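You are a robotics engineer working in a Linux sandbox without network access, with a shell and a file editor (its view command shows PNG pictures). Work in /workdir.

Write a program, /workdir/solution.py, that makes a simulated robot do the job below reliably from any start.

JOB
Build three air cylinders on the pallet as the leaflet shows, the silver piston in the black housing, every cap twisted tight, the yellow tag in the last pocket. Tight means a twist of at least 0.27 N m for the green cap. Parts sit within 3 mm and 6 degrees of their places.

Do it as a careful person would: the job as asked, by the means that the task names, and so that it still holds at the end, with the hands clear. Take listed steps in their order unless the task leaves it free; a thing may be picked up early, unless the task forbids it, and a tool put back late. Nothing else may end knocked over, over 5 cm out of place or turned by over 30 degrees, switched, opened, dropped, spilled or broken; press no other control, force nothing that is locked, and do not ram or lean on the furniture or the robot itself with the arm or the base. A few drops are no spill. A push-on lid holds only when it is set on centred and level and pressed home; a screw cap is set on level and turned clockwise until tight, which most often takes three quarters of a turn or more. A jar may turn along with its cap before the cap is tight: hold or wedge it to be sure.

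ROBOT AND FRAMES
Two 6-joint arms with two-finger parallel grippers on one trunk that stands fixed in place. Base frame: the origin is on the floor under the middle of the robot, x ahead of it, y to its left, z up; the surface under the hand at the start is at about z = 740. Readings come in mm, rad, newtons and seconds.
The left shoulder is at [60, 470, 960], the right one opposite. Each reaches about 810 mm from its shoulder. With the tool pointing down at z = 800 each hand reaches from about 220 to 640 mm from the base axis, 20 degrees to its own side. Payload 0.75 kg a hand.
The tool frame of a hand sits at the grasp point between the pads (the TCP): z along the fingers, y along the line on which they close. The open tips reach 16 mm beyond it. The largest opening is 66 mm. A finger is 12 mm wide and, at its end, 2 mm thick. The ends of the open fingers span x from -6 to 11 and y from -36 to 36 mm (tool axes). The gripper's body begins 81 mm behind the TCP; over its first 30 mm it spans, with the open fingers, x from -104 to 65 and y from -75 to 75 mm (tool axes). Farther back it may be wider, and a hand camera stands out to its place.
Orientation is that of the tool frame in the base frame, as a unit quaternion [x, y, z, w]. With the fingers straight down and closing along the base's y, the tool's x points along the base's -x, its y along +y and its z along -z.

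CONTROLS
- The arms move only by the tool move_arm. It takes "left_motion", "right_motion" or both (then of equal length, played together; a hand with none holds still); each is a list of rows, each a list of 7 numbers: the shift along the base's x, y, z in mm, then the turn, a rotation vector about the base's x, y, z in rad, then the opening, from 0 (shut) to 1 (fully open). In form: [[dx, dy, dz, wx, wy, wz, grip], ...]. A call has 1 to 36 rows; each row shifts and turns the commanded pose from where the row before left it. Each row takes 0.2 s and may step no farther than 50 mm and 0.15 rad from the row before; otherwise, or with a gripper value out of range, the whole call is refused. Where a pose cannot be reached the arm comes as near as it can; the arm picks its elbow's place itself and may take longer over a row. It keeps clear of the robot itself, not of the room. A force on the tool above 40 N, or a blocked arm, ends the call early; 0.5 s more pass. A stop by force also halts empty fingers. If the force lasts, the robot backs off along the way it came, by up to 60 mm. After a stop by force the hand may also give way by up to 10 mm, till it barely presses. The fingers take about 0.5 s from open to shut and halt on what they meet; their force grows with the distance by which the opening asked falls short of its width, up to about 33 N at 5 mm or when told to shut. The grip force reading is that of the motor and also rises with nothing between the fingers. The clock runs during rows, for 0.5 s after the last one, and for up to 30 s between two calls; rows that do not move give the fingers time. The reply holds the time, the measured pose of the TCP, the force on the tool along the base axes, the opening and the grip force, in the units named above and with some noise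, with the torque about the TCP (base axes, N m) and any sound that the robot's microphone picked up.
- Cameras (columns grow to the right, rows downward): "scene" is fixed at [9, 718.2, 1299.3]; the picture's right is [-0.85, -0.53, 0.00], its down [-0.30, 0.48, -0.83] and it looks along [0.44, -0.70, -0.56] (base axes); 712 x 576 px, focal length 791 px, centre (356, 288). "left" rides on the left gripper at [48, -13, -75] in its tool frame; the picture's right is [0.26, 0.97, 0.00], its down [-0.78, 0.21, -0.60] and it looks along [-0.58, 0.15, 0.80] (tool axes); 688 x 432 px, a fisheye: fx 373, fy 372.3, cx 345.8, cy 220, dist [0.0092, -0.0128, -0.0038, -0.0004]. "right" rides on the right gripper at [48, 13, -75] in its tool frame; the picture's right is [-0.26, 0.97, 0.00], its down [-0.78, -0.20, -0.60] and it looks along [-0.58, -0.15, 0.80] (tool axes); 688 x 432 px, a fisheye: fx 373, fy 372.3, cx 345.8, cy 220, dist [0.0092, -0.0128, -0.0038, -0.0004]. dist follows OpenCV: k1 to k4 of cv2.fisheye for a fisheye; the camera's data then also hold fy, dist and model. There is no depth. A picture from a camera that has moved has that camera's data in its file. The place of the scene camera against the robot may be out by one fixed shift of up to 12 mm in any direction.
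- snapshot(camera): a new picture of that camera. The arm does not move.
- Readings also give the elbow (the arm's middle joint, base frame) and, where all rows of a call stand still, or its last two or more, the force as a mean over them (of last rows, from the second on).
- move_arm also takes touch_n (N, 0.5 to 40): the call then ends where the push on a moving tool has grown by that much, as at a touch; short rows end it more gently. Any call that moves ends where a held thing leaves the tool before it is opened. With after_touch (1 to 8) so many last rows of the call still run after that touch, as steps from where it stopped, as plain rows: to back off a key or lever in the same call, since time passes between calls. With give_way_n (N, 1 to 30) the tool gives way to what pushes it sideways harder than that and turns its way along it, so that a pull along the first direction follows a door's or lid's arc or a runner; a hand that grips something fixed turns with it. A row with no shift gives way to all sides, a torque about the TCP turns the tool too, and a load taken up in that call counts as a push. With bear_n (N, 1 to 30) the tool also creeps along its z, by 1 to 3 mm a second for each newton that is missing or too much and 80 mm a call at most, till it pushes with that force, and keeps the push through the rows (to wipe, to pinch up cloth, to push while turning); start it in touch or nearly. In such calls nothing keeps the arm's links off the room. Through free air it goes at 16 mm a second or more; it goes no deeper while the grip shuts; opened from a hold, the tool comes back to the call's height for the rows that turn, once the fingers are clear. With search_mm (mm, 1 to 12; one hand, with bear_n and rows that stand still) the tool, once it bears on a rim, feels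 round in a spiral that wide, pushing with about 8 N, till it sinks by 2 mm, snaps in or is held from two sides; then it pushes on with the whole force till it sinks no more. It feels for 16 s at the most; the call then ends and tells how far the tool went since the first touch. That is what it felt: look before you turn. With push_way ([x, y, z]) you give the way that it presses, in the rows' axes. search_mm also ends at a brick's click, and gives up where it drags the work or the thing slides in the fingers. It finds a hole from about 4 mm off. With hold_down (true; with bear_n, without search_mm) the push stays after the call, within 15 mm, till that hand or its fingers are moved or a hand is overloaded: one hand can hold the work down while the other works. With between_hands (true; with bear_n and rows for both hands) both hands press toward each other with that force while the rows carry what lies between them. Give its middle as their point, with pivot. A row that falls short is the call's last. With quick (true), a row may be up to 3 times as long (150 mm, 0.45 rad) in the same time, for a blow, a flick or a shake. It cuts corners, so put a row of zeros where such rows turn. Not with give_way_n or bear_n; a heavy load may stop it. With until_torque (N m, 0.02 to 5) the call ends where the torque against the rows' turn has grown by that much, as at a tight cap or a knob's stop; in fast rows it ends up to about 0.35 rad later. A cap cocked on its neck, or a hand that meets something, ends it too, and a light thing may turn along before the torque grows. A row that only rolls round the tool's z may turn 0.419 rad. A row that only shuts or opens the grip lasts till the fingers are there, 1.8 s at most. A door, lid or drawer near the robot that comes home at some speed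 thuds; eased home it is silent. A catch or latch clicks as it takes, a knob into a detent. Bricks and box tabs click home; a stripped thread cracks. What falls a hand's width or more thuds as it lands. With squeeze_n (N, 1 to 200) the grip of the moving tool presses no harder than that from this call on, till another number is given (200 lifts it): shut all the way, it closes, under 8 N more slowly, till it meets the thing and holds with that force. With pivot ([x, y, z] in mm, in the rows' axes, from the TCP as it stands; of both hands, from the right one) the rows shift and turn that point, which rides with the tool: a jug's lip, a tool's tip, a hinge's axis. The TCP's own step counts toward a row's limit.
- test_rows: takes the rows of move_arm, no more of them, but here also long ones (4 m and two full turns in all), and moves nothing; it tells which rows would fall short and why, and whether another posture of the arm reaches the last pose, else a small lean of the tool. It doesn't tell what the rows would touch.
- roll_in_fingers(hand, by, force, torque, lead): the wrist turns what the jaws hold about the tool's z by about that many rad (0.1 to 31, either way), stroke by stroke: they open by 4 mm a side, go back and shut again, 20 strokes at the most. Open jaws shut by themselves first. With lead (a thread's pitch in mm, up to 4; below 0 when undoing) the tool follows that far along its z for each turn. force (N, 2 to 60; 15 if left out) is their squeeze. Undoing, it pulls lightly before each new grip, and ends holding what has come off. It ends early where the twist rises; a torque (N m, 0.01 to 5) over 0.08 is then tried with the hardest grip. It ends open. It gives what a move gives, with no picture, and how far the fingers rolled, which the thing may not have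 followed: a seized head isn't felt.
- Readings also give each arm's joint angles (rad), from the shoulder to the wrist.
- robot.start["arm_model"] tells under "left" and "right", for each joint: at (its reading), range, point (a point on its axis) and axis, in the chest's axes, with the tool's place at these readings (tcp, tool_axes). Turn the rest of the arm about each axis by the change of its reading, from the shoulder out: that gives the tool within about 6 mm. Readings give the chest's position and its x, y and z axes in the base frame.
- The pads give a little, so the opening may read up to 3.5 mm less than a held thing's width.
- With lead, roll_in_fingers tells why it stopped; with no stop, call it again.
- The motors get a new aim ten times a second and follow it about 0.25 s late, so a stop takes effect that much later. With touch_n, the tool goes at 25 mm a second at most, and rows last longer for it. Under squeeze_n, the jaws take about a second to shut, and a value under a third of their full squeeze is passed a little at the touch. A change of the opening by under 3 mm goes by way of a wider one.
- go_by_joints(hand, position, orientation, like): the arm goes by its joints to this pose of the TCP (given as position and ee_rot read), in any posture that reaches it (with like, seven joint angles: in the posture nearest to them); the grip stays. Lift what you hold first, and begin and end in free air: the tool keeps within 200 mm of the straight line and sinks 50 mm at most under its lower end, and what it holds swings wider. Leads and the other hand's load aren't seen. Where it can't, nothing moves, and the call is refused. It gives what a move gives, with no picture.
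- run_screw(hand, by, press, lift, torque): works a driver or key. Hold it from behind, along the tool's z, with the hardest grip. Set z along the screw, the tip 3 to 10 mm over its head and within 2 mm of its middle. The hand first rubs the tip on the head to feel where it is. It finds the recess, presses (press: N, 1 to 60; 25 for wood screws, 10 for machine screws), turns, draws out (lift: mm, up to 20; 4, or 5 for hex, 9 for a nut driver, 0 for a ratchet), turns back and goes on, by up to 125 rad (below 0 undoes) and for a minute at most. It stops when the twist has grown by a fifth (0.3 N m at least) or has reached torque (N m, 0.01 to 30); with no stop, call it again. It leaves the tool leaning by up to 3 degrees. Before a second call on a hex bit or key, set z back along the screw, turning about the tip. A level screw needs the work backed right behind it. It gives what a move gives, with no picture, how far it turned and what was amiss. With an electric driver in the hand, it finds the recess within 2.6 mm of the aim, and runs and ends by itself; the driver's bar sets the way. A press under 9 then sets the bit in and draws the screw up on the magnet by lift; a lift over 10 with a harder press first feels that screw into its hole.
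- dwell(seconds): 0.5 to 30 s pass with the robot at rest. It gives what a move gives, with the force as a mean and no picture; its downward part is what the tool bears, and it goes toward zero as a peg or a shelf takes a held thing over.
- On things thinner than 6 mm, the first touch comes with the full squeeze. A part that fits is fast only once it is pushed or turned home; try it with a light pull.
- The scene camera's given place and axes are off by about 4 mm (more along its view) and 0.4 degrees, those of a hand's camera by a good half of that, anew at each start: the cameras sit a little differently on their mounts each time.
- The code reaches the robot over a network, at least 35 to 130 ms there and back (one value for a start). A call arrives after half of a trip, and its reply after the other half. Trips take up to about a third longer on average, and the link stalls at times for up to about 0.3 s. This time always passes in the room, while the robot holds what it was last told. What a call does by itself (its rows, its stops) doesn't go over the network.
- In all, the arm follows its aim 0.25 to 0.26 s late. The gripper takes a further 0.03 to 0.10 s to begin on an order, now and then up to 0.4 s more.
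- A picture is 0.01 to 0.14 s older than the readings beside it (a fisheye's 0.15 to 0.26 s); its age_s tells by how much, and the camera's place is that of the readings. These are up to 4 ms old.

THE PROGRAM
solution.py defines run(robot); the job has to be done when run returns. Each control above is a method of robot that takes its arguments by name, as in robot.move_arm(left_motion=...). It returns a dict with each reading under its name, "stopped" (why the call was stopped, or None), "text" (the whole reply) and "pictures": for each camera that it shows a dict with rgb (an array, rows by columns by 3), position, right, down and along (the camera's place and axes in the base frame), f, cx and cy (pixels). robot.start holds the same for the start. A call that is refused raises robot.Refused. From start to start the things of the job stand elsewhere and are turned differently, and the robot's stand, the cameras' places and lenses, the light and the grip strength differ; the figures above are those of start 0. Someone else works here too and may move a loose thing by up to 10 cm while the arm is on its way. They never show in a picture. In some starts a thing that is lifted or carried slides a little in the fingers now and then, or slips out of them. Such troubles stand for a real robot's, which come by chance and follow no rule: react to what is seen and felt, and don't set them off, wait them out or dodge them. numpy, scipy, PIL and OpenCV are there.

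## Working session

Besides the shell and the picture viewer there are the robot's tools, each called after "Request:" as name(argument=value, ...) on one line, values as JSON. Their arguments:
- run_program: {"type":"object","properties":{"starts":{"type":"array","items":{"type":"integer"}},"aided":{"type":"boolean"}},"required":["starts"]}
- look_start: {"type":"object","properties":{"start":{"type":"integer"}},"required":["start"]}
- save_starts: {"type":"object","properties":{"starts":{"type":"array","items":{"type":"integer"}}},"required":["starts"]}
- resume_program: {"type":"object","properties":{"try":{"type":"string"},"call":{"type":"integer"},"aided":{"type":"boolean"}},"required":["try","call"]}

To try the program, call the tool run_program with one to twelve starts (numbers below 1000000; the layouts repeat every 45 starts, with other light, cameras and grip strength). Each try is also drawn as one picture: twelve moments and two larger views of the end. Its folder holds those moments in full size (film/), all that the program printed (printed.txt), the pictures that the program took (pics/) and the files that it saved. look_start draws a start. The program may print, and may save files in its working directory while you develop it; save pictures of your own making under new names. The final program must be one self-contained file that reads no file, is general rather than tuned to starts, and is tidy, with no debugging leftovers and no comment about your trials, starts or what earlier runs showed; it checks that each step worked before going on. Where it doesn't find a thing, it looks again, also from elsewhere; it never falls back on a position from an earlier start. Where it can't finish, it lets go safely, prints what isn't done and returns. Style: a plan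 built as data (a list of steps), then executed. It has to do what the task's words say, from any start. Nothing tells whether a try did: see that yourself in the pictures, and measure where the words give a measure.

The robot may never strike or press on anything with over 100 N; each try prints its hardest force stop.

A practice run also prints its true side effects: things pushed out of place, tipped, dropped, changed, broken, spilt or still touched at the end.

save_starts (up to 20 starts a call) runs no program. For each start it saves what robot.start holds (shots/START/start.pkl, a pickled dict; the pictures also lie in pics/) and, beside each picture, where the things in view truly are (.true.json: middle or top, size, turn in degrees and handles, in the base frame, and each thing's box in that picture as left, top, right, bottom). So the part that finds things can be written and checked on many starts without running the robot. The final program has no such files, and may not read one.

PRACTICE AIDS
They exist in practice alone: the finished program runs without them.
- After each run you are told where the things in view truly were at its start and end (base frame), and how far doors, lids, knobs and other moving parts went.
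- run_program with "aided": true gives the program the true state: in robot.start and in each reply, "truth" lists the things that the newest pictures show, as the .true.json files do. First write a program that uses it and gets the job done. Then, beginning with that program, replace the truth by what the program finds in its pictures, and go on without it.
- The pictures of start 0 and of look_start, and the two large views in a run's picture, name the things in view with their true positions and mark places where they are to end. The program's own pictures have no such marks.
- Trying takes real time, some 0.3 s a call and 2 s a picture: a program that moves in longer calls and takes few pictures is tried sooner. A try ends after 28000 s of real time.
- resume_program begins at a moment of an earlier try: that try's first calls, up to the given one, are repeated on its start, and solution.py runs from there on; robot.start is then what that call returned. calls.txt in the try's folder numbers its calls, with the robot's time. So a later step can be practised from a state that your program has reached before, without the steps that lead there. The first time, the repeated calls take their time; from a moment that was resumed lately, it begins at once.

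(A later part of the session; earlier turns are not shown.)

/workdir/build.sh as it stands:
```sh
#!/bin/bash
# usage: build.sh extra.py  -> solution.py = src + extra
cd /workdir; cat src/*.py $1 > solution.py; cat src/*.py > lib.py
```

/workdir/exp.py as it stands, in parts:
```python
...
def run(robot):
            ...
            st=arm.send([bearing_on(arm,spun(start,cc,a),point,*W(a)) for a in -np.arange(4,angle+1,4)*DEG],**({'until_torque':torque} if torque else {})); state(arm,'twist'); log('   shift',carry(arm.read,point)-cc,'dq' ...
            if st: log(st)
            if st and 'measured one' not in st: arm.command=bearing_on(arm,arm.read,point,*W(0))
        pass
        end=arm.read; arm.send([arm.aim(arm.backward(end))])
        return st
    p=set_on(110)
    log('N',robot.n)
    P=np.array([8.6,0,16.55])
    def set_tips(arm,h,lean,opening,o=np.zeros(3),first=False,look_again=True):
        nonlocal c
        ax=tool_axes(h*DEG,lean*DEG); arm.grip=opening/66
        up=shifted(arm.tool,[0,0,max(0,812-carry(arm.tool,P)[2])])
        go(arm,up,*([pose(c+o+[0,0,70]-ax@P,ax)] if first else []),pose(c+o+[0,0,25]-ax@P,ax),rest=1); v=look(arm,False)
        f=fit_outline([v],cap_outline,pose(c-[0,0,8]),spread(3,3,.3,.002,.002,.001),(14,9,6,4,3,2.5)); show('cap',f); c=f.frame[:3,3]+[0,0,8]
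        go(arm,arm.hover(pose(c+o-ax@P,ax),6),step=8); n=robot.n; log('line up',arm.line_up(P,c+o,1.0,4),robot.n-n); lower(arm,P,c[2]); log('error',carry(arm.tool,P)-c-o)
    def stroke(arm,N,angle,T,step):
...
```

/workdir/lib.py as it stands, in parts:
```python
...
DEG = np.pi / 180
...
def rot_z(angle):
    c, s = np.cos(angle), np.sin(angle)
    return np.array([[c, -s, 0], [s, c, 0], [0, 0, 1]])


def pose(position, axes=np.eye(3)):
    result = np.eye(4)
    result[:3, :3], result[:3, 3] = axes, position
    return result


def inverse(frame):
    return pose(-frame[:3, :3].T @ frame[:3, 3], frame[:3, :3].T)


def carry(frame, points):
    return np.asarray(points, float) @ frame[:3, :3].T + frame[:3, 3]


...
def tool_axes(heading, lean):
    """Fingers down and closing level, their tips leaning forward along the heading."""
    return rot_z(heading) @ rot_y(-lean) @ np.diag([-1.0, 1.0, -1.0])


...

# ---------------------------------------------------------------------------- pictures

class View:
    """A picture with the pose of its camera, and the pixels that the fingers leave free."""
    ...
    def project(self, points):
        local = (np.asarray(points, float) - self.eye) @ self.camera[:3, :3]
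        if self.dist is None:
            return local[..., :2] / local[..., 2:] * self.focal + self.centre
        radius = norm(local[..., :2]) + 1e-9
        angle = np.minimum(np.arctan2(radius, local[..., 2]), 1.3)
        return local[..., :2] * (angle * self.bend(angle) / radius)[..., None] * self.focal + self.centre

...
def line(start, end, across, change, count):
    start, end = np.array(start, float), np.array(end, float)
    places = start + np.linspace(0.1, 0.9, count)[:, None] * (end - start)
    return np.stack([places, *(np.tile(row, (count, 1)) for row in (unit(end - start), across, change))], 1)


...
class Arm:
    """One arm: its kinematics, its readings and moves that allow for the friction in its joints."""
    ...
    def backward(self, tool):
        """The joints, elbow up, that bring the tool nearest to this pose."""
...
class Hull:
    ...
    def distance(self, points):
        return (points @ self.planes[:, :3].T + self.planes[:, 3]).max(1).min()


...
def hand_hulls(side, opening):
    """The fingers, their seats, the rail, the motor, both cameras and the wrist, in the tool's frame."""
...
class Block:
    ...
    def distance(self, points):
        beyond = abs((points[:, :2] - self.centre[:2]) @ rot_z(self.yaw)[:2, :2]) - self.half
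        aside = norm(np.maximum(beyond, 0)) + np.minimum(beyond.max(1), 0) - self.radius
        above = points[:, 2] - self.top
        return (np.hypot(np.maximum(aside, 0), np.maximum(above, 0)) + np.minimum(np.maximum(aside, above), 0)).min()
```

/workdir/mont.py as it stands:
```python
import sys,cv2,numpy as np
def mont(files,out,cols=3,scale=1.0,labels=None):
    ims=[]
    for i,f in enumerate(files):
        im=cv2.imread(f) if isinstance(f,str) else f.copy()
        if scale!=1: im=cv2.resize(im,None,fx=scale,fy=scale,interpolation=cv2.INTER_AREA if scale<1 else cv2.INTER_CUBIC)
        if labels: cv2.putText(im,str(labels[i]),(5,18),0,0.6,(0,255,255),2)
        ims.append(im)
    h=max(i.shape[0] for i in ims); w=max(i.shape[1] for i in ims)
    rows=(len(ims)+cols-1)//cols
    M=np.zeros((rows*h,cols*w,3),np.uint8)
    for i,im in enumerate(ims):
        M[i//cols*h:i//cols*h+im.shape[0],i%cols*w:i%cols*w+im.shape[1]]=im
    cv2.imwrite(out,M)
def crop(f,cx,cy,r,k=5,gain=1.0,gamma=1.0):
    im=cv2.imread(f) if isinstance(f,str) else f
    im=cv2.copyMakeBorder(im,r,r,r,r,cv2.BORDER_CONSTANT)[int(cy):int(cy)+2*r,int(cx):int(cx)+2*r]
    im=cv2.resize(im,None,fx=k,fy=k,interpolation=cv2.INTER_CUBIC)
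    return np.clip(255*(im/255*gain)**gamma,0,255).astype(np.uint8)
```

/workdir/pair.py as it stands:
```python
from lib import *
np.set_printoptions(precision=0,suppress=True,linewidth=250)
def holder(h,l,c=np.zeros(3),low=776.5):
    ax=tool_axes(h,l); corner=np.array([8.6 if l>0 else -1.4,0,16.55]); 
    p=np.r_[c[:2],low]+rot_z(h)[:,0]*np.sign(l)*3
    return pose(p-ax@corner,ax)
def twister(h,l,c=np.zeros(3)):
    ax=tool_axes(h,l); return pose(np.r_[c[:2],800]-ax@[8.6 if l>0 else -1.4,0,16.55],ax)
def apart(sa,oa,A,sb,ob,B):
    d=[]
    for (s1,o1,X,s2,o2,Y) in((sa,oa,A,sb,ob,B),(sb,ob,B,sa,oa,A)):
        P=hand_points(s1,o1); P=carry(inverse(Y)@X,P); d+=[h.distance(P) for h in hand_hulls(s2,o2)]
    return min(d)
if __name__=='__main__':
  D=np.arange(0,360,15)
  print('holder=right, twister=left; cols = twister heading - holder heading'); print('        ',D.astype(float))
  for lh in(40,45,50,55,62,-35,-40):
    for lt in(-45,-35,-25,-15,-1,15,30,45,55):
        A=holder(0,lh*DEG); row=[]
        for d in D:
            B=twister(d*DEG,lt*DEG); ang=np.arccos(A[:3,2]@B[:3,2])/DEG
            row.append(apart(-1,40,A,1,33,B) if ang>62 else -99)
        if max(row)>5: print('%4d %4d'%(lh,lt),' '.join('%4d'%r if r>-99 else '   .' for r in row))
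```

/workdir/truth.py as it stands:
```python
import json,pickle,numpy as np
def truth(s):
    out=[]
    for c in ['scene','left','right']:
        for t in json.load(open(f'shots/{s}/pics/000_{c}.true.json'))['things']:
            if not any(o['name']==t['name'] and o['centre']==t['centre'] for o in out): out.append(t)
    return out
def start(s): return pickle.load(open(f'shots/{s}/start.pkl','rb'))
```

```bash
cd /workdir && cat lay.py; ls v | head -50; ls old | head -80
```

```text
from truth import *
from mont import *
import cv2
def lay(s,T=None):
    im=np.full((300,400,3),230,np.uint8); k=0.45
    def P(x,y): return (int(200-(y-50)*k),int(300-(x-100)*k))
    col={'red housing':(0,0,220),'black housing':(0,0,0),'silver housing':(140,140,140),'black piston':(0,0,0),'silver piston':(255,0,255),'bronze spring':(0,120,255),'yellow data tag':(0,200,220),'green cap':(0,160,0)}
    T=T or truth(s)
    for t in T:
        if t['name'] in('assembly pallet','piston holder','cap holder'):
            a=np.radians(t['yaw']); R=np.array([[np.cos(a),-np.sin(a)],[np.sin(a),np.cos(a)]])
            sx,sy=t['size'][:2]
            if t['name']!='assembly pallet': sx,sy=sy,sx
            pts=[P(*(np.array(t['centre'][:2])+R@np.array([i*sx/2,j*sy/2]))) for i,j in[(1,1),(1,-1),(-1,-1),(-1,1)]]
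            if t['name']!='assembly pallet':
                sx,sy=sy,sx
                pts=[P(*(np.array(t['centre'][:2])+R@np.array([i*sx/2,j*sy/2]))) for i,j in[(1,1),(1,-1),(-1,-1),(-1,1)]]
            cv2.polylines(im,[np.array(pts)],True,(130,90,0),1)
    for t in T:
        if t['name'] in col:
            cv2.circle(im,P(*t['centre'][:2]),max(2,int(t['size'][0]/2*k)),col[t['name']],-1 if t['tilt']<5 else 1)
            if t['foot_top_z'][0]>745 and t['name']!='green cap': cv2.circle(im,P(*t['centre'][:2]),8,(255,0,0),1)
    d=start(s)
    for h in('left','right'): cv2.drawMarker(im,P(*d[h+'_position'][:2]),(0,0,255),cv2.MARKER_CROSS,8)
    cv2.drawMarker(im,P(400,0),(0,0,0),cv2.MARKER_CROSS,8)
    cv2.rectangle(im,(0,0),(399,299),(0,0,0))
    return im
if __name__=='__main__':
    mont([lay(s) for s in range(0,25)],'v/a.png',5,1,list(range(25)))
    mont([lay(s) for s in range(25,45)],'v/b.png',5,1,list(range(25,45)))
a.png
b.png
c.png
an1.py
an10.py
an11.py
an12.py
an13.py
an14.py
an15.py
an16.py
an17.py
an18.py
an2.py
an3.py
an4.py
an5.py
an6.py
an7.py
an8.py
an9.py
ba.py
base.py
cam.py
edge.py
exp7.py
fing.py
kin.py
```

```bash
cd /workdir && cat > top.py <<'E'
import sys; from truth import *; from mont import *; from lib import *
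def top(s,z=740,k=0.6):
    v=View(start(s)['pictures']['scene'])
    X,Y=np.meshgrid(np.arange(800,100,-1/k),np.arange(500,-400,-1/k),indexing='ij')
    px=v.project(np.stack([X,Y,0*X+z],-1)).astype(np.float32)
    im=cv2.remap(v.rgb[...,::-1].copy(),px,None,cv2.INTER_LINEAR)
    for x in range(200,800,100): cv2.line(im,(0,int((800-x)*k)),(12,int((800-x)*k)),(0,255,255),1); cv2.putText(im,str(x),(14,int((800-x)*k)+4),0,0.35,(0,255,255))
    return im
if __name__=='__main__':
    S=[int(a) for a in sys.argv[1:]]; mont([top(s) for s in S],'v/a.png',3,1,S)
E
python3 top.py 0 2 6 9 11 12 13 25 27
```

```text
(no output)
```

View /workdir/v/a.png

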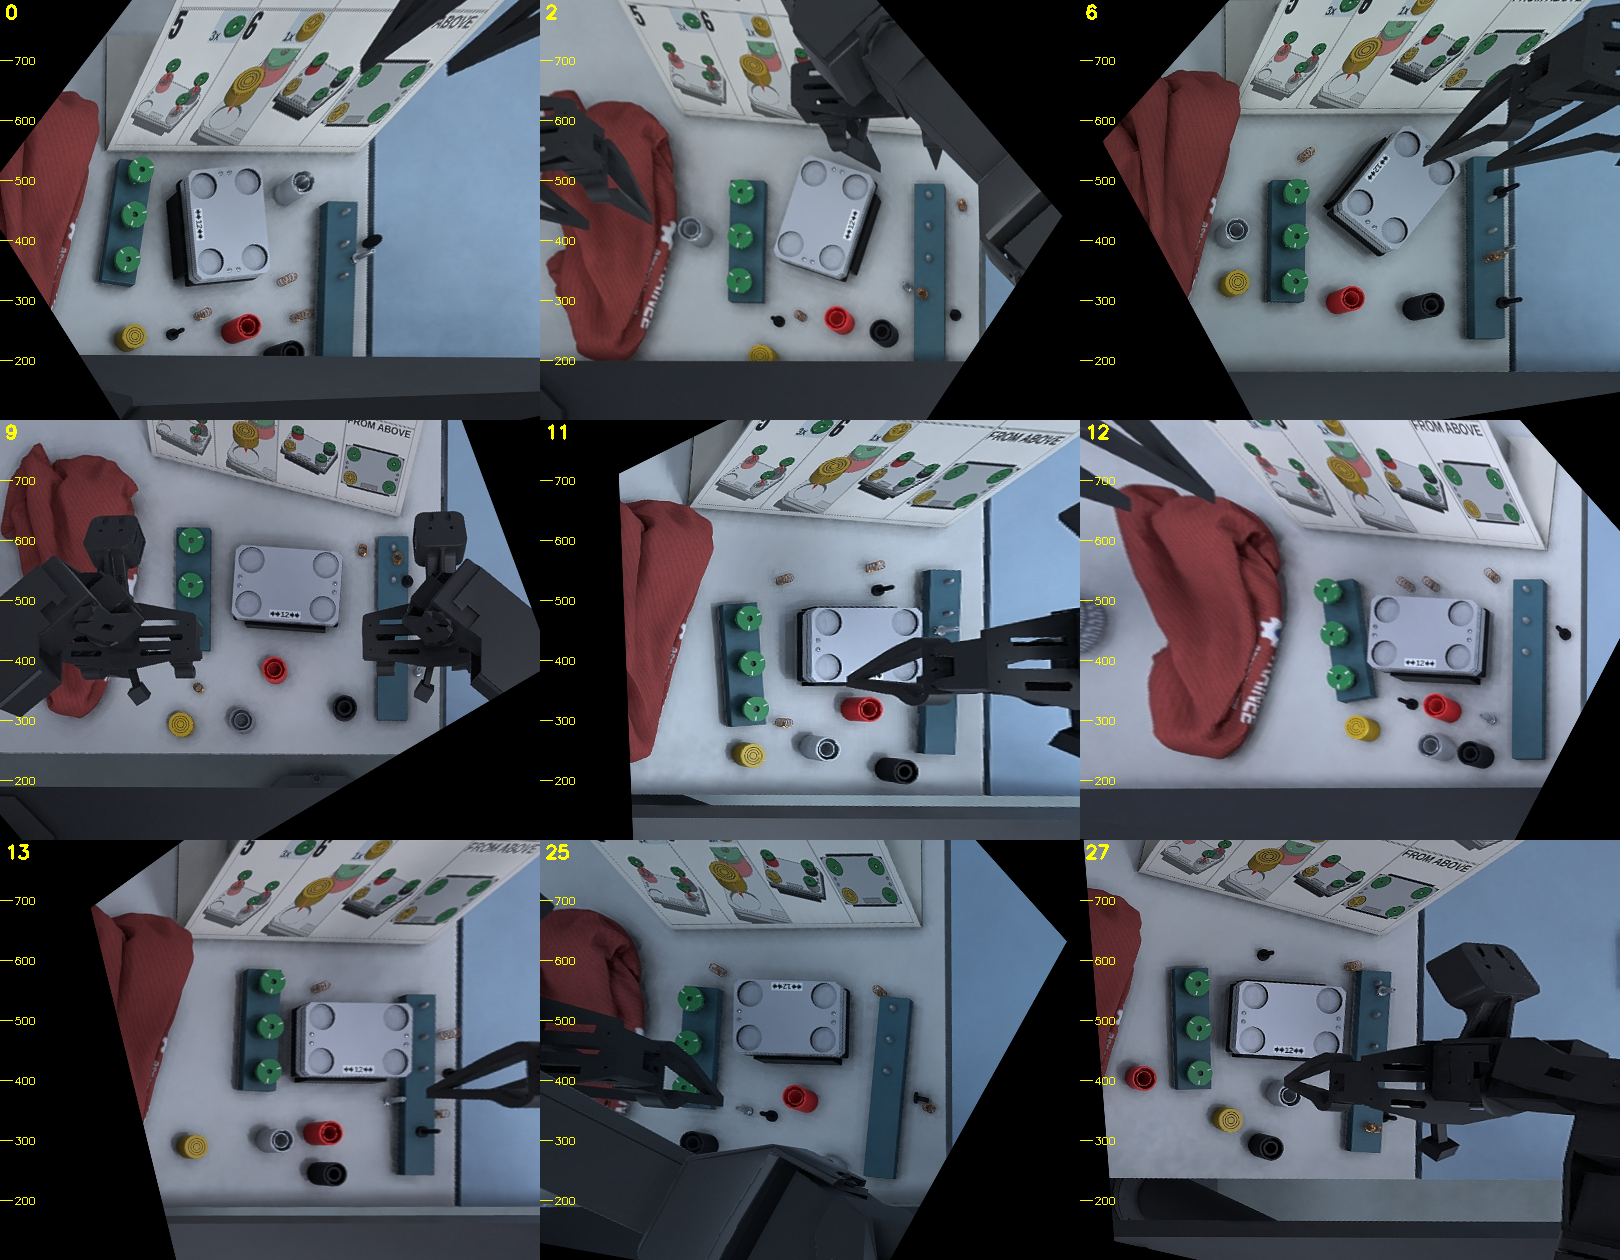

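```bash
cd /workdir && ./build.sh exp.py && cat > pair5.py <<'E'
from lib import *
from pair import apart
np.set_printoptions(precision=0,suppress=True,linewidth=250)
def holder(h,l,c=np.zeros(3),low=780.):
    ax=tool_axes(h,l); return pose(np.r_[c[:2],low]+rot_z(h)[:,0]*(l/DEG-55)*0.25-ax@[8.6,0,16.55],ax)
def twister(h,l,c=np.zeros(3)):
    ax=tool_axes(h,l); return pose(np.r_[c[:2],797]-ax@[8.6 if l>2*DEG else (3.6 if l>-2*DEG else -1.4),0,16.55],ax)
if __name__=='__main__':
  D=np.arange(0,360,15)
  print('holder=right, twister=left; cols = twister heading - holder heading'); print('         ',' '.join('%4d'%d for d in D))
  for lh in(55,62,70,78):
    for lt in(0,10,20,30,40,50):
        A=holder(0,lh*DEG); row=[]
        for d in D:
            B=twister(d*DEG,lt*DEG); ang=np.arccos(A[:3,2]@B[:3,2])/DEG
            row.append(apart(-1,40,A,1,47,B) if ang>62 else -99)
        print('%4d %4d'%(lh,lt),' '.join('%4d'%r if r>-99 else '   .' for r in row))
    print('lowest point',[ (round(carry(A,h.points)[:,2].min())) for h in hand_hulls(-1,40)])
E
python3 pair5.py
```

```text
holder=right, twister=left; cols = twister heading - holder heading
             0   15   30   45   60   75   90  105  120  135  150  165  180  195  210  225  240  255  270  285  300  315  330  345
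  55    0    .    .    .    .    .    .    .    .    .    .    .    .    .    .    .    .    .    .    .    .    .    .    .    .
  55   10    .    .    .    .    .    .    .    .    .  -11  -16  -15  -18  -16  -18  -11    .    .    .    .    .    .    .    .
  55   20    .    .    .    .    .    .    .   -8   -9  -13  -19  -17  -17  -15  -19  -12   -9   -8    .    .    .    .    .    .
  55   30    .    .    .    .    .    .    .  -11   -7   -6   -5   -5   -4   -5   -5   -6   -7  -11    .    .    .    .    .    .
  55   40    .    .    .    .    .    .  -13  -10   -7   -6   -5   -4   -2   -4   -5   -6   -7  -10  -13    .    .    .    .    .
  55   50    .    .    .    .    .    .  -12  -10   -7   -6   -5   -4    0   -4   -5   -6   -7  -10  -12    .    .    .    .    .
lowest point [780, 780, 796, 796, 813, 813, 814, 842, 901, 785, 848]
  62    0    .    .    .    .    .    .    .    .    .    .    .    .    .    .    .    .    .    .    .    .    .    .    .    .
  62   10    .    .    .    .    .    .  -15  -11   -4   -7  -17  -17  -20  -17  -17   -7   -4  -11  -15    .    .    .    .    .
  62   20    .    .    .    .    .    .   -9   -5   -5   -5   -6   -7   -5   -7   -6   -5   -5   -5   -9    .    .    .    .    .
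  62   30    .    .    .    .    .    .   -8   -7   -6   -6   -4   -4   -2   -4   -4   -6   -6   -7   -8    .    .    .    .    .
  62   40    .    .    .    .    .    .  -12   -8   -6   -6   -5   -4   -1   -4   -5   -6   -6   -8  -12    .    .    .    .    .
  62   50    .    .    .    .    .    .  -13   -7   -6   -5   -5   -4    0   -4   -5   -5   -6   -7  -13    .    .    .    .    .
lowest point [780, 780, 792, 792, 805, 805, 803, 829, 894, 772, 830]
  70    0   -2   -4   -4   -3   -3   -4   -3   -6   -4   -4   -9  -19  -18  -19   -9   -4   -4   -6   -3   -4   -3   -3   -4   -4
  70   10    .    .    .   -4   -6   -7   -4   -3   -2   -3   -6   -9   -9   -9   -6   -3   -2   -3   -4   -7   -6   -4    .    .
  70   20    .    .    .    .    .   -7   -4   -2   -3   -3   -4   -4   -2   -4   -4   -3   -3   -2   -4   -7    .    .    .    .
  70   30    .    .    .    .    .   -8   -3   -4   -4   -3   -4   -3    0   -3   -4   -3   -4   -4   -3   -8    .    .    .    .
  70   40    .    .    .    .    .   -6   -6   -5   -5   -4   -4   -3    0   -3   -4   -4   -5   -5   -6   -6    .    .    .    .
  70   50    .    .    .    .    .   -9  -10   -6   -6   -5   -4   -3    0   -3   -4   -5   -6   -6  -10   -9    .    .    .    .
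lowest point [780, 780, 784, 784, 795, 795, 789, 814, 882, 758, 809]
  78    0   -1   -3   -3   -3   -1    0    5    2   -1   -3   -4  -11  -12  -11   -4   -3   -1    2    5    0   -1   -3   -3   -3
  78   10    1   -1   -3   -3   -2    0    5    3    0   -2   -2   -3   -2   -3   -2   -2    0    3    5    0   -2   -3   -3   -1
  78   20    .    .    .   -2   -2    2    5    0   -1   -2   -2   -2    0   -2   -2   -2   -1    0    5    2   -2   -2    .    .
  78   30    .    .    .    .   -6    2    1   -1   -1   -2   -2   -1    1   -1   -2   -2   -1   -1    1    2   -6    .    .    .
  78   40    .    .    .    .    .    0   -1   -2   -3   -3   -2   -1    1   -1   -2   -3   -3   -2   -1    0    .    .    .    .
  78   50    .    .    .    .    .   -6   -5   -4   -4   -3   -2   -1    1   -1   -2   -3   -4   -4   -5   -6    .    .    .    .
lowest point [780, 780, 777, 777, 784, 784, 776, 798, 869, 743, 787]
```

```bash
cd /workdir && cat > pair5.py <<'E'
from lib import *
np.set_printoptions(precision=0,suppress=True,linewidth=250)
NAMES='f f r r s s rail motor d405 fish wrist'.split()
def apart(sa,oa,A,sb,ob,B):
    d=[]
    for k,(s1,o1,X,s2,o2,Y) in enumerate(((sa,oa,A,sb,ob,B),(sb,ob,B,sa,oa,A))):
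        for i,g in enumerate(hand_hulls(s1,o1)):
            P=carry(inverse(Y)@X,g.points); d+=[(h.distance(P),(i,j)[::1-2*k]) for j,h in enumerate(hand_hulls(s2,o2))]
    m=min(d); return m[0],NAMES[m[1][0]][0]+NAMES[m[1][1]][0]
def holder(h,l,s,c=np.zeros(3),low=780.):
    ax=tool_axes(h,l); return pose(np.r_[c[:2],low]+rot_z(h)[:,0]*s-ax@[8.6,0,16.55],ax)
def twister(h,l,c=np.zeros(3),z=797):
    ax=tool_axes(h,l); return pose(np.r_[c[:2],z]-ax@[8.6 if l>2*DEG else (3.6 if l>-2*DEG else -1.4),0,16.55],ax)
if __name__=='__main__':
  D=np.arange(45,181,15)
  print('         ',' '.join('%6d'%d for d in D))
  for mode,op,z in(('rim',42,797),('tips',30,800)):
   for lh,s in((60,-6),(66,-5),(72,-4),(72,-7),(76,-4)):
    for lt in(0,15,25,35,45):
        A=holder(0,lh*DEG,s); row=[]
        for d in D:
            B=twister(d*DEG,lt*DEG,z=z); ang=np.arccos(A[:3,2]@B[:3,2])/DEG
            row.append('%4d%s'%apart(-1,39,A,1,op,B) if ang>62 else '     .')
        print(mode,'%3d %3d %3d'%(lh,s,lt),' '.join(row))
E
time python3 pair5.py
```

```text
              45     60     75     90    105    120    135    150    165    180
rim  60  -6   0      .      .      .      .      .      .      .      .      .      .
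rim  60  -6  15      .      .      .      .   -3dr   -1ff   -8dd  -14dd  -17dd  -15dd
rim  60  -6  25      .      .      .   -5dr   -3rf   -2ff   -2ff   -1ff   -1ff    1ff
rim  60  -6  35      .      .      .   -6rr   -4ff   -3ff   -2ff   -1ff    0ff    3ff
rim  60  -6  45      .      .      .   -9rr   -5ff   -4ff   -2ff   -1ff    0ff    4ff
rim  66  -5   0   -1ff    0ff   -3dr   -2dr   -4dr   -2dr   -1ff  -10dd  -18dd  -16dd
rim  66  -5  15      .      .   -6dr   -3dr    0dr    0ff    0ff   -4dd   -5dd   -4dd
rim  66  -5  25      .      .   -6dr    0rf    0ff    0ff    0ff   -1ff    0ff    2ff
rim  66  -5  35      .      .   -5rr   -2rf   -2ff   -1ff    0ff   -1ff    0ff    4ff
rim  66  -5  45      .      .   -9rr   -5rf   -4ff   -2ff   -1ff   -1ff    1ff    5ff
rim  72  -4   0    0ff    0ff    1ff    5rf    3ff    0ff    0ff   -7dd  -20dd  -16dd
rim  72  -4  15      .    0ff    2ff    6rf    3ff    1ff    0ff    0ff    0ff    2ff
rim  72  -4  25      .      .    1dr    3ff    1ff    0ff    0ff    0ff    0ff    3ff
rim  72  -4  35      .      .    0rr    0rf    0ff    0ff    0ff    0ff    2ff    5ff
rim  72  -4  45      .      .   -6rr   -2rf   -1ff   -1ff    0ff    0ff    2ff    5ff
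rim  72  -7   0    0ff    0ff    3ff    5rf    4ff    1ff    0ff   -6dd  -19dd  -16dd
rim  72  -7  15      .    0ff    2ff    7rf    4ff    2ff    0ff    0ff    0ff    3ff
rim  72  -7  25      .      .    3dr    3rf    3ff    1ff    0ff    0ff    2ff    5ff
rim  72  -7  35      .      .    1rr    1rf    1ff    1ff    0ff    1ff    4ff    7ff
rim  72  -7  45      .      .   -5rr   -1ff    0ff    0ff    0ff    1ff    4ff    7ff
rim  76  -4   0    0ff    1ff    3ff    6rf    4ff    1ff    0ff   -2dd  -16dd  -15dd
rim  76  -4  15    0ff    0ff    2ff    7rf    4ff    2ff    0ff    0ff    0ff    3ff
rim  76  -4  25      .    0dr    3ff    5rf    3ff    2ff    0ff    0ff    2ff    4ff
rim  76  -4  35      .      .    4rf    1rf    1ff    1ff    0ff    0ff    3ff    6ff
rim  76  -4  45      .      .   -1rr    0ff    0ff    0ff    0ff    0ff    3ff    6ff
tips  60  -6   0      .      .      .      .      .      .      .      .      .      .
tips  60  -6  15      .      .      .      .   -5dr    3ff   -6dd  -12dd  -15dd  -12dd
tips  60  -6  25      .      .      .   -6dr    2ff    2ff    3ff    3ff    3ff    3ff
tips  60  -6  35      .      .      .   -1rf    1ff    2ff    3ff    3ff    4ff    5ff
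tips  60  -6  45      .      .      .   -4rr    0ff    1ff    2ff    3ff    4ff    6ff
tips  66  -5   0    3ff    0dr   -4dr   -3dr   -6dr   -4dr    2dd  -10dd  -19dd  -17dd
tips  66  -5  15      .      .   -6dr   -4dr   -1dr    4ff    2dd   -2dd   -3dd   -1dd
tips  66  -5  25      .      .   -7dr    0dr    4ff    3ff    4ff    4ff    4ff    5ff
tips  66  -5  35      .      .   -4dr    1rf    2ff    3ff    4ff    4ff    4ff    6ff
tips  66  -5  45      .      .   -8rr    0ff    1ff    2ff    3ff    3ff    4ff    8ff
tips  72  -4   0    3ff    4ff    5dr    5dr    3dr    5ff    3ff   -7dd  -19dd  -16dd
tips  72  -4  15      .    0dr    1dr    5dr    7ff    5ff    4ff    4ff    4ff    4ff
tips  72  -4  25      .      .    0dr    6rf    5ff    5ff    4ff    4ff    4ff    6ff
tips  72  -4  35      .      .    0dr    4ff    4ff    4ff    4ff    4ff    5ff    8ff
tips  72  -4  45      .      .   -1rr    2ff    3ff    4ff    3ff    4ff    5ff    8ff
tips  72  -7   0    5ff    5ff    6ff    8dr    6dr    5ff    5ff   -6dd  -19dd  -16dd
tips  72  -7  15      .    2dr    4dr    8dr    8ff    6ff    5ff    5ff    5ff    6ff
tips  72  -7  25      .      .    3dr    7rf    6ff    6ff    6ff    5ff    6ff    7ff
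tips  72  -7  35      .      .    2dr    6ff    5ff    5ff    5ff    5ff    7ff   10ff
tips  72  -7  45      .      .    0rr    3ff    4ff    5ff    5ff    5ff    6ff   10ff
tips  76  -4   0    4ff    5ff    6ff    9ff    7ff    5ff    4ff   -2dd  -13dd  -12dd
tips  76  -4  15    5ff    5ff    5ff    8ff    8ff    6ff    5ff    5ff    5ff    5ff
tips  76  -4  25      .    0dr    6ff    8rf    7ff    5ff    5ff    5ff    6ff    7ff
tips  76  -4  35      .      .    6dr    6ff    6ff    5ff    5ff    5ff    6ff    9ff
tips  76  -4  45      .      .    3rf    4ff    4ff    4ff    5ff    5ff    6ff    8ff
real	0m6.622s
user	0m6.213s
sys	0m0.095s
```

```bash
cd /workdir && sed -n '/^N /,$p' runs/024_start11/log.txt | cut -c1-260 | head -70
```

```text
N 71
72 go [ 0.29 -0.55  0.69] [-0.17 -0.16  0.07]
cap [466.41  69.59 792.16] tilt 0.0 73 76
74 go [-0.76 -0.76 -0.49] [ 0.23  0.14 -0.31]
line up True 1
error [ 0.75 -1.16  1.89]
STROKE 18 72 0.08 12
77 pressed left tip [470.78  68.53 805.27] hl [-4.88 40.25] w 31.6 0.2 F [ 4.2 -4.1 16.8] M [ 0.19 -0.1   0.08] None
     0 hl [-4.88 40.25] roll -0.40 tau6 0.07 F [ 0.44 -1.36 18.5 ] M [ 0.09 -0.1  -0.01] shift [-0.43  0.47 -0.92] dq [ 3. 20.  9. 30.  3. -7.] 
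   -12 hl [-16.15  40.26] roll -0.10 tau6 -0.14 F [ 3.56 -3.4  17.3 ] M [0.1  0.03 0.27] shift [-0.31 -0.18 -0.91] dq [ -3.  14.  20.  18. -13. -12.] 
   -24 hl [-28.99  40.3 ] roll -0.03 tau6 0.07 F [ 1.96 -2.8  14.4 ] M [0.2  0.03 0.08] shift [-0.65 -1.09 -0.8 ] dq [ -3.  18.  13.  29.   3. -17.] 
   -36 hl [-41.26  39.84] roll -0.23 tau6 0.12 F [ 3.98 -2.48 17.2 ] M [0.18 0.03 0.  ] shift [-0.23 -0.42 -0.01] dq [ -3.  20.  14.  61.  17. -47.] 
   -48 hl [-52.8   40.03] roll -1.77 tau6 0.18 F [-7.9   0.32 18.9 ] M [ 0.43 -0.1   0.13] shift [-2.18  1.89 -0.72] dq [ 3. 23.  6.  8. 18. 17.] 
   -60 hl [-65.3   40.38] roll -1.40 tau6 0.10 F [-7.5  -3.16 18.8 ] M [ 0.32 -0.04  0.14] shift [-3.91  0.7  -1.82] dq [  3.  25.  -4. -32.  18.  34.] 
   -72 hl [-78.26  40.1 ] roll -0.35 tau6 -0.17 F [-4.62 -5.07 17.8 ] M [ 0.09 -0.18  0.29] shift [-3.71  0.86 -2.45] dq [  1.  24.  -1. -20.  17.  -3.] 
      THETA 57.0 housing [466.0, 69.0, 783.0] 16.0 0 pallet [430.0, 10.0, 757.0] -90.0
87 go [0.37 1.33 1.27] [ 0.19 -0.67 -0.27]
88 go [ 0.68 -0.76  0.72] [-0.21 -0.39  0.01]
89 go [ 1.27 -2.49  0.38] [-0.16 -0.37 -0.2 ]
90 go [-0.59 -0.02 -1.92] [-0.23  0.48  0.1 ]
cap [467.21  69.16 792.01] tilt 0.1 73 76
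92 go [0.53 0.24 0.59] [-0.1   0.21 -0.35]
line up True 3
error [-0.16  0.86  1.54]
97 go [ 0.08  2.19 -3.81] [ 0.05 -0.18  0.19]
cap [466.31  67.56 792.38] tilt 0.0 67 76
99 go [0.64 0.53 0.21] [0.01 0.33 0.16]
line up True 0
error [0.15 0.65 1.5 ]
101 presser right tip [473.29  59.43 805.02] hl [61.72 52.5 ] w 0.1 25.8 F [-3.1 -4.4 26.1] M [ 0.23 -0.03 -0.14] None
STROKE 28 21 0.25 3
102 pressed left tip [466.69  67.92 805.25] hl [-66.21  52.32] w 30.5 0.1 F [ 1.9 -1.4 27. ] M [-0.33  0.   -0.17] None
     0 hl [-66.33  52.28] roll 0.75 tau6 -0.38 F [-1.53 -1.52 27.9 ] M [-0.36 -0.28  0.15] shift [ 0.32  0.01 -1.14] dq [ -1.  42.  24. -52. -15.  -6.] 
    -3 hl [-70.19  52.02] roll 1.54 tau6 -0.39 F [-6.95 -6.97 29.5 ] M [-0.3  -0.16  0.24] shift [-0.58 -3.87 -0.87] dq [ -7.  49.  12. -57.  -9.   2.] 
    -6 hl [-75.98  51.1 ] roll 4.59 tau6 0.16 F [-5.94 -7.39 28.4 ] M [ 0.41 -0.13  0.23] shift [-0.68 -4.09 -2.54] dq [-10.  49.  16. -24.   0.  20.] 
    -9 hl [-80.62  50.97] roll 6.42 tau6 0.16 F [-6.33 -7.79 29.1 ] M [ 0.45 -0.16  0.28] shift [-1.4  -4.29 -3.21] dq [ -8.  50.  11. -31.  -1.  33.] 
   -12 hl [-85.18  50.83] roll 8.20 tau6 0.15 F [-6.05 -7.74 29.  ] M [ 0.44 -0.18  0.27] shift [-1.57 -3.38 -3.58] dq [ -6.  49.  12. -32.  -1.  25.] 
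   -15 hl [-90.23  50.52] roll 10.36 tau6 0.34 F [-3.35 -7.42 29.2 ] M [ 0.49 -0.02  0.05] shift [-1.47 -2.68 -4.33] dq [ -6.  46.  14. -29.  -1.  31.] 
   -18 hl [-94.51  50.25] roll 11.88 tau6 0.16 F [-4.39 -8.79 29.5 ] M [ 0.47 -0.16  0.28] shift [-1.04 -2.73 -4.79] dq [ -7.  47.  12. -34.   3.  20.] 
   -21 hl [-99.    50.05] roll 13.57 tau6 0.14 F [-1.7  -8.89 28.6 ] M [ 0.5  -0.25  0.3 ] shift [-1.36 -2.74 -5.22] dq [ -7.  48.   8. -40.   4.  28.] 
      THETA 56.0 housing [466.0, 69.0, 783.0] 16.0 1 pallet [430.0, 10.0, 757.0] -90.0
112 presser right tip [473.68  59.13 805.01] hl [61.72 52.5 ] w 0.1 25.9 F [-3.3 -5.5 26. ] M [ 0.23 -0.09  0.01] None
114 go [0.64 0.49 0.61] [-0.05 -0.53 -0.05]
115 go [-0.97 -1.5  -0.68] [0.08 0.06 0.01]
116 go [-0.86  2.16  3.51] [ 0.17 -0.41  0.47]
cap [467.78  68.74 792.21] tilt 0.1 73 76
118 go [-2.28 -0.44 -3.28] [-0.14  0.17  0.07]
line up False 4
error [ 0.71 -0.53  0.76]
124 go [ 0.14  1.12 -2.27] [0.2  0.42 0.36]
cap [466.95  67.03 792.12] tilt 0.0 66 76
126 go [ 0.36  0.49 -0.11] [-0.1   0.07  0.08]
line up True 0
error [ 0.76 -0.6   1.91]
128 presser right tip [476.14  57.08 804.97] hl [58.55 53.05] w 0.1 25.9 F [-0.3 -1.4 24. ] M [ 0.13 -0.16 -0.03] None
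STROKE 28 21 0.35 3
129 pressed left tip [467.31  66.49 805.25] hl [-66.2   53.05] w 30.7 0.1 F [-2.6  2.1 27.2] M [-0.51  0.09  0.02] None
     0 hl [-66.5   53.08] roll 0.60 tau6 -0.07 F [-0.66 -0.26 29.6 ] M [-0.13 -0.12 -0.06] shift [-0.22 -0.39 -1.15] dq [  5.  42.  26. -28. -25. -13.] 
    -3 hl [-71.71  52.38] roll 2.99 tau6 0.14 F [-6.92 -6.05 29.4 ] M [ 0.37 -0.15  0.23] shift [-1.8  -4.25 -2.22] dq [ -2.  48.  16. -21. -16.  22.] 
    -6 hl [-76.92  52.01] roll 5.62 tau6 0.22 F [-7.71 -7.26 29.2 ] M [ 0.48 -0.11  0.23] shift [-2.06 -3.95 -2.82] dq [ -2.  48.  16. -15. -13.  30.] 
    -9 hl [-81.48  51.73] roll 7.46 tau6 0.13 F [-6.04 -8.11 29.  ] M [ 0.41 -0.14  0.29] shift [-1.03 -3.74 -3.41] dq [ -4.  46.  19. -14.  -9.  14.] 
   -12 hl [-85.75  51.61] roll 9.31 tau6 0.14 F [-4.95 -7.57 28.4 ] M [ 0.43 -0.14  0.29] shift [-1.34 -3.96 -4.16] dq [ -5.  47.  12. -32.  -4.  32.] 
   -15 hl [-90.94  51.21] roll 11.38 tau6 0.14 F [-4.93 -8.5  28.1 ] M [ 0.45 -0.17  0.3 ] shift [-1.47 -3.71 -4.42] dq [ -3.  47.  15. -21.  -7.  19.] 
   -18 hl [-95.14  50.9 ] roll 13.32 tau6 0.13 F [-2.57 -7.97 28.2 ] M [ 0.46 -0.17  0.31] shift [-1.57 -3.89 -4.95] dq [ -6.  50.   6. -36.   4.  29.] 
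   -21 hl [-100.4    50.93] roll 15.34 tau6 0.15 F [-1.18 -8.36 27.6 ] M [ 0.48 -0.17  0.3 ] shift [-0.97 -4.08 -5.83] dq [ -4.  45.   8. -41.  -6.  35.] 
      THETA 56.0 housing [466.0, 69.0, 784.0] 16.0 2 pallet [430.0, 10.0, 757.0] -90.0
139 presser right tip [476.54  55.73 804.84] hl [58.36 52.97] w 0.1 25.2 F [-2.  -3.1 27. ] M [0.3  0.05 0.28] None
141 go [ 0.21 -0.71  1.7 ] [ 0.01 -0.3  -0.34]
142 go [ 0.31 -1.6   0.32] [ 0.11 -0.11  0.02]
143 go [ 0.25 -0.62  0.1 ] [-0.2  -0.16  0.35]
```

```bash
cd /workdir && sed -n '/^N /,$p' runs/025_start11/log.txt | cut -c1-230 | head -48
```

```text
N 71
72 go [-1.23  0.93 -1.69] [ 0.09  0.07 -0.05]
===== -66 53 [ 0.81  0.69  1.81  2.31  0.37 -2.56]
73 go [ 4.44  2.49 -1.63] [ 1.02 -0.43  0.6 ]
STROKE 28 15 0.35 3
75 pressed left tip [418.11  17.52 781.03] hl [-65.09  51.  ] w 29.9 0.1 F [-0.9 -0.1 29.9] M [-0.36  0.04 -0.18] None
     0 hl [-65.28  50.94] roll 0.22 tau6 -0.34 F [-1.19 -2.21 30.2 ] M [-0.25 -0.04  0.24] shift [-0.43 -0.14 -0.36] dq [  4.  45.  25. -17. -26. -21.] 
    -3 hl [-67.81  50.65] roll 0.35 tau6 -0.41 F [-6.84 -3.25 30.3 ] M [-0.32 -0.03  0.25] shift [-2.65 -1.25 -0.3 ] dq [ -0.  53.  14. -40. -14. -10.] 
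    -6 hl [-71.61  50.69] roll 0.93 tau6 -0.38 F [-8.27 -6.01 32.1 ] M [-0.31 -0.06  0.21] shift [-2.46 -2.84 -0.51] dq [ -1.  53.  12. -35. -15. -14.] 
    -9 hl [-74.72  50.47] roll 1.47 tau6 -0.42 F [-7.34 -6.19 32.2 ] M [-0.32 -0.11  0.28] shift [-2.1  -3.39 -0.54] dq [ -5.  54.  11. -38.  -4. -17.] 
   -12 hl [-78.39  50.59] roll 1.69 tau6 -0.44 F [-7.69 -6.91 31.5 ] M [-0.37 -0.11  0.25] shift [-2.83 -4.45 -0.83] dq [ -3.  55.   7. -38. -10. -13.] 
   -15 hl [-81.7   50.45] roll 2.12 tau6 -0.45 F [-6.49 -6.64 32.3 ] M [-0.35 -0.1   0.27] shift [-2.29 -4.95 -0.85] dq [ -5.  56.   6. -37.  -5. -18.] 
===== -66 45 [ 0.83  0.68  1.73  1.66  0.23 -1.9 ]
83 go [4.3  3.11 0.05] [ 0.81 -1.26  0.84]
STROKE 28 15 0.35 3
85 pressed left tip [418.53  17.82 780.57] hl [-64.22  43.52] w 29.5 0.0 F [-0.3 -0.9 27. ] M [-0.23  0.06  0.02] None
     0 hl [-64.19  43.46] roll 0.23 tau6 -0.33 F [-3.63 -1.19 29.  ] M [-0.21 -0.19  0.26] shift [-0.03 -0.03 -0.92] dq [  5.  42.  26.  -9.  -3. -31.] 
    -3 hl [-66.42  43.15] roll 0.31 tau6 -0.40 F [-4.74 -3.34 27.7 ] M [-0.14 -0.23  0.42] shift [-0.83 -0.58 -0.95] dq [ -1.  45.  22.  -3.  13. -49.] 
    -6 hl [-69.49  42.93] roll -0.02 tau6 -0.21 F [-6.16 -3.34 28.6 ] M [ 0.1  -0.17  0.38] shift [-1.41 -1.02 -1.08] dq [  0.  46.  23.  13.   7. -47.] 
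    -9 hl [-72.15  43.12] roll -0.06 tau6 -0.13 F [-9.   -4.91 31.5 ] M [ 0.26 -0.11  0.42] shift [-2.2  -1.16 -1.06] dq [ -0.  49.  14. -25.  12.   4.] 
   -12 hl [-75.46  42.98] roll 0.03 tau6 -0.34 F [-7.16 -6.31 30.7 ] M [ 0.02 -0.17  0.49] shift [-2.86 -1.39 -1.27] dq [  1.  50.  13. -23.   9. -24.] 
   -15 hl [-78.41  42.91] roll 0.15 tau6 -0.37 F [-8.32 -6.49 31.1 ] M [-0.02 -0.15  0.49] shift [-2.66 -1.47 -1.38] dq [ -0.  50.  12. -26.  13. -26.] 
===== -66 35 [ 0.85  0.69  1.59  0.58  0.32 -0.81]
93 go [ 4.48  0.73 -2.03] [-0.04 -1.11  0.65]
STROKE 28 15 0.35 3
95 pressed left tip [418.27  15.07 779.89] hl [-65.02  34.11] w 29.7 0.1 F [ 0.6  1.3 25.5] M [-0.34 -0.08  0.21] None
     0 hl [-65.33  33.88] roll 0.37 tau6 -0.23 F [ 2.97  1.53 26.3 ] M [-0.41  0.08  0.01] shift [-0.2  -0.21 -0.31] dq [  6.  42.  29.  -8.  16. -37.] 
    -3 hl [-67.95  33.81] roll 0.44 tau6 -0.20 F [-3.66 -1.69 28.1 ] M [-0.16 -0.23  0.13] shift [-0.51 -0.82 -0.21] dq [  3.  44.  25.  -1.  18. -46.] 
    -6 hl [-70.15  33.93] roll 0.25 tau6 -0.14 F [-3.82 -2.81 28.5 ] M [ 0.   -0.23  0.17] shift [-0.49 -1.18 -0.31] dq [  1.  46.  20.  -9.  26. -40.] 
    -9 hl [-72.94  33.84] roll 0.02 tau6 -0.28 F [-6.22 -3.5  28.5 ] M [ 0.02 -0.21  0.35] shift [-0.23 -1.34 -0.21] dq [  1.  45.  22. -14.  21. -32.] 
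   -12 hl [-75.94  33.58] roll 0.03 tau6 -0.13 F [-4.91 -4.29 28.9 ] M [ 0.14 -0.15  0.25] shift [-0.5  -1.7  -0.22] dq [  0.  46.  22. -10.  17. -37.] 
   -15 hl [-78.74  33.5 ] roll 0.04 tau6 -0.04 F [-6.03 -4.59 30.2 ] M [ 0.24 -0.1   0.2 ] shift [-0.46 -1.91 -0.22] dq [ -1.  46.  20. -12.  18. -34.] 
===== -66 20 [ 0.88  0.78  1.31  0.14  0.72 -0.37]
103 go [ 3.   -1.32 -1.59] [-0.7  -0.86  0.21]
STROKE 28 15 0.35 3
105 pressed left tip [417.38  11.23 778.58] hl [-65.64  19.74] w 29.7 0.2 F [-1.1  0.5 26.1] M [0.01 0.18 0.08] None
     0 hl [-65.87  19.52] roll 0.24 tau6 -0.36 F [-5.61 -0.6  25.  ] M [-0.27 -0.31  0.29] shift [ 0.06 -0.07 -0.29] dq [  4.  41.  27.  -7.  11. -33.] 
    -3 hl [-69.03  19.82] roll 0.76 tau6 -0.15 F [-0.22  0.83 25.5 ] M [-0.21 -0.02  0.09] shift [ 0.8  -0.32 -0.3 ] dq [  1.  44.  21.  -2.  23. -35.] 
    -6 hl [-72.03  19.94] roll 0.71 tau6 -0.20 F [-4.14 -1.84 25.5 ] M [-0.13 -0.18  0.16] shift [ 0.57 -1.12 -0.61] dq [  1.  46.  14.  -9.  28. -29.] 
    -9 hl [-75.34  19.44] roll 0.79 tau6 -0.13 F [-4.34 -1.69 25.3 ] M [-0.09 -0.17  0.11] shift [ 1.28 -1.02 -0.18] dq [ -1.  40.  29.  -5.  12. -35.] 
   -12 hl [-78.4   19.64] roll 1.23 tau6 -0.15 F [-4.04 -3.49 26.1 ] M [-0.06 -0.19  0.13] shift [ 1.65 -1.53 -0.19] dq [ -4.  45.  19.  -3.  24. -34.] 
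   -15 hl [-81.63  19.62] roll 1.08 tau6 -0.20 F [-3.62 -2.84 25.5 ] M [-0.11 -0.17  0.17] shift [ 1.01 -2.25 -0.19] dq [ -3.  47.  14. -12.  23. -23.] 
===== -36 53 [ 1.02  0.7   1.8  -2.21  0.39  2.49]
113 go [ 5.42 -5.41  0.68] [ 11.97   7.29 -20.11]
STROKE 28 15 0.35 3
115 pressed left tip [408.94  15.55 779.94] hl [-68.13  29.08] w 29.6 0.0 F [-0.4 -0.1 17. ] M [ 0.05  0.25 -0.1 ] None
     0 hl [-71.79  28.86] roll 3.75 tau6 -0.32 F [-4.84 -2.04 16.9 ] M [-0.25 -0.23  0.21] shift [-10.48  -8.13 -14.49] dq [  9.  19.  53. -20. -74.  28.] 
    -3 hl [-78.59  28.78] roll 6.11 tau6 -0.08 F [-0.3  -1.57 15.  ] M [-0.   -0.22  0.07] shift [ -7.49  -9.56 -13.73] dq [  2.  18.  56.  14. -70.   7.] 
```

```bash
cd /workdir && python3 - <<'E'
src=open('exp.py').read()
head=src[:src.index("    P=np.array([8.6,0,16.55])")]
open('head71.py','w').write(head)
E
cat > t.py <<'E'
from lib import *; from truth import *
np.set_printoptions(precision=2,suppress=True,linewidth=200)
class Rb: start=start(11)
L,R=Arm(Rb,'left'),Arm(Rb,'right')
for x in (300,340,380):
  for h in (70,80,90,100):
    ax=tool_axes(h*DEG,90*DEG); print(x,h,R.backward(pose(np.array([x,0,884])-ax@[3.6,0,10],ax)), L.backward(pose([x,0,920],tool_axes(-50*DEG,0))))
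E
python3 t.py
```

```text
300 70 [ 1.02  0.61  2.19  2.93  1.24 -3.07] [ 1.1   0.66  1.05 -0.    1.43  0.23]
300 80 [ 0.91  0.63  2.14  2.63  1.25 -2.96] [ 1.1   0.66  1.05 -0.    1.43  0.23]
300 90 [ 0.83  0.66  2.06  2.35  1.26 -2.84] [ 1.1   0.66  1.05 -0.    1.43  0.23]
300 100 [ 0.76  0.7   1.95  2.1   1.3  -2.72] [ 1.1   0.66  1.05 -0.    1.43  0.23]
340 70 [ 0.92  0.64  2.1   2.81  1.19 -3.02] [ 1.03  0.75  0.89 -0.    1.51  0.16]
340 80 [ 0.82  0.66  2.04  2.52  1.21 -2.89] [ 1.03  0.75  0.89 -0.    1.51  0.16]
340 90 [ 0.75  0.7   1.94  2.25  1.24 -2.76] [ 1.03  0.75  0.89 -0.    1.51  0.16]
340 100 [ 0.69  0.75  1.81  2.02  1.3  -2.63] [ 1.03  0.75  0.89 -0.    1.51  0.16]
380 70 [ 0.83  0.68  2.    2.71  1.14 -2.95] [ 0.97  0.88  0.64 -0.    1.62  0.1 ]
380 80 [ 0.75  0.71  1.92  2.43  1.17 -2.81] [ 0.97  0.88  0.64 -0.    1.62  0.1 ]
380 90 [ 0.68  0.75  1.81  2.17  1.22 -2.67] [ 0.97  0.88  0.64 -0.    1.62  0.1 ]
380 100 [ 0.64  0.81  1.67  1.94  1.29 -2.53] [ 0.97  0.88  0.64 -0.    1.62  0.1 ]
```

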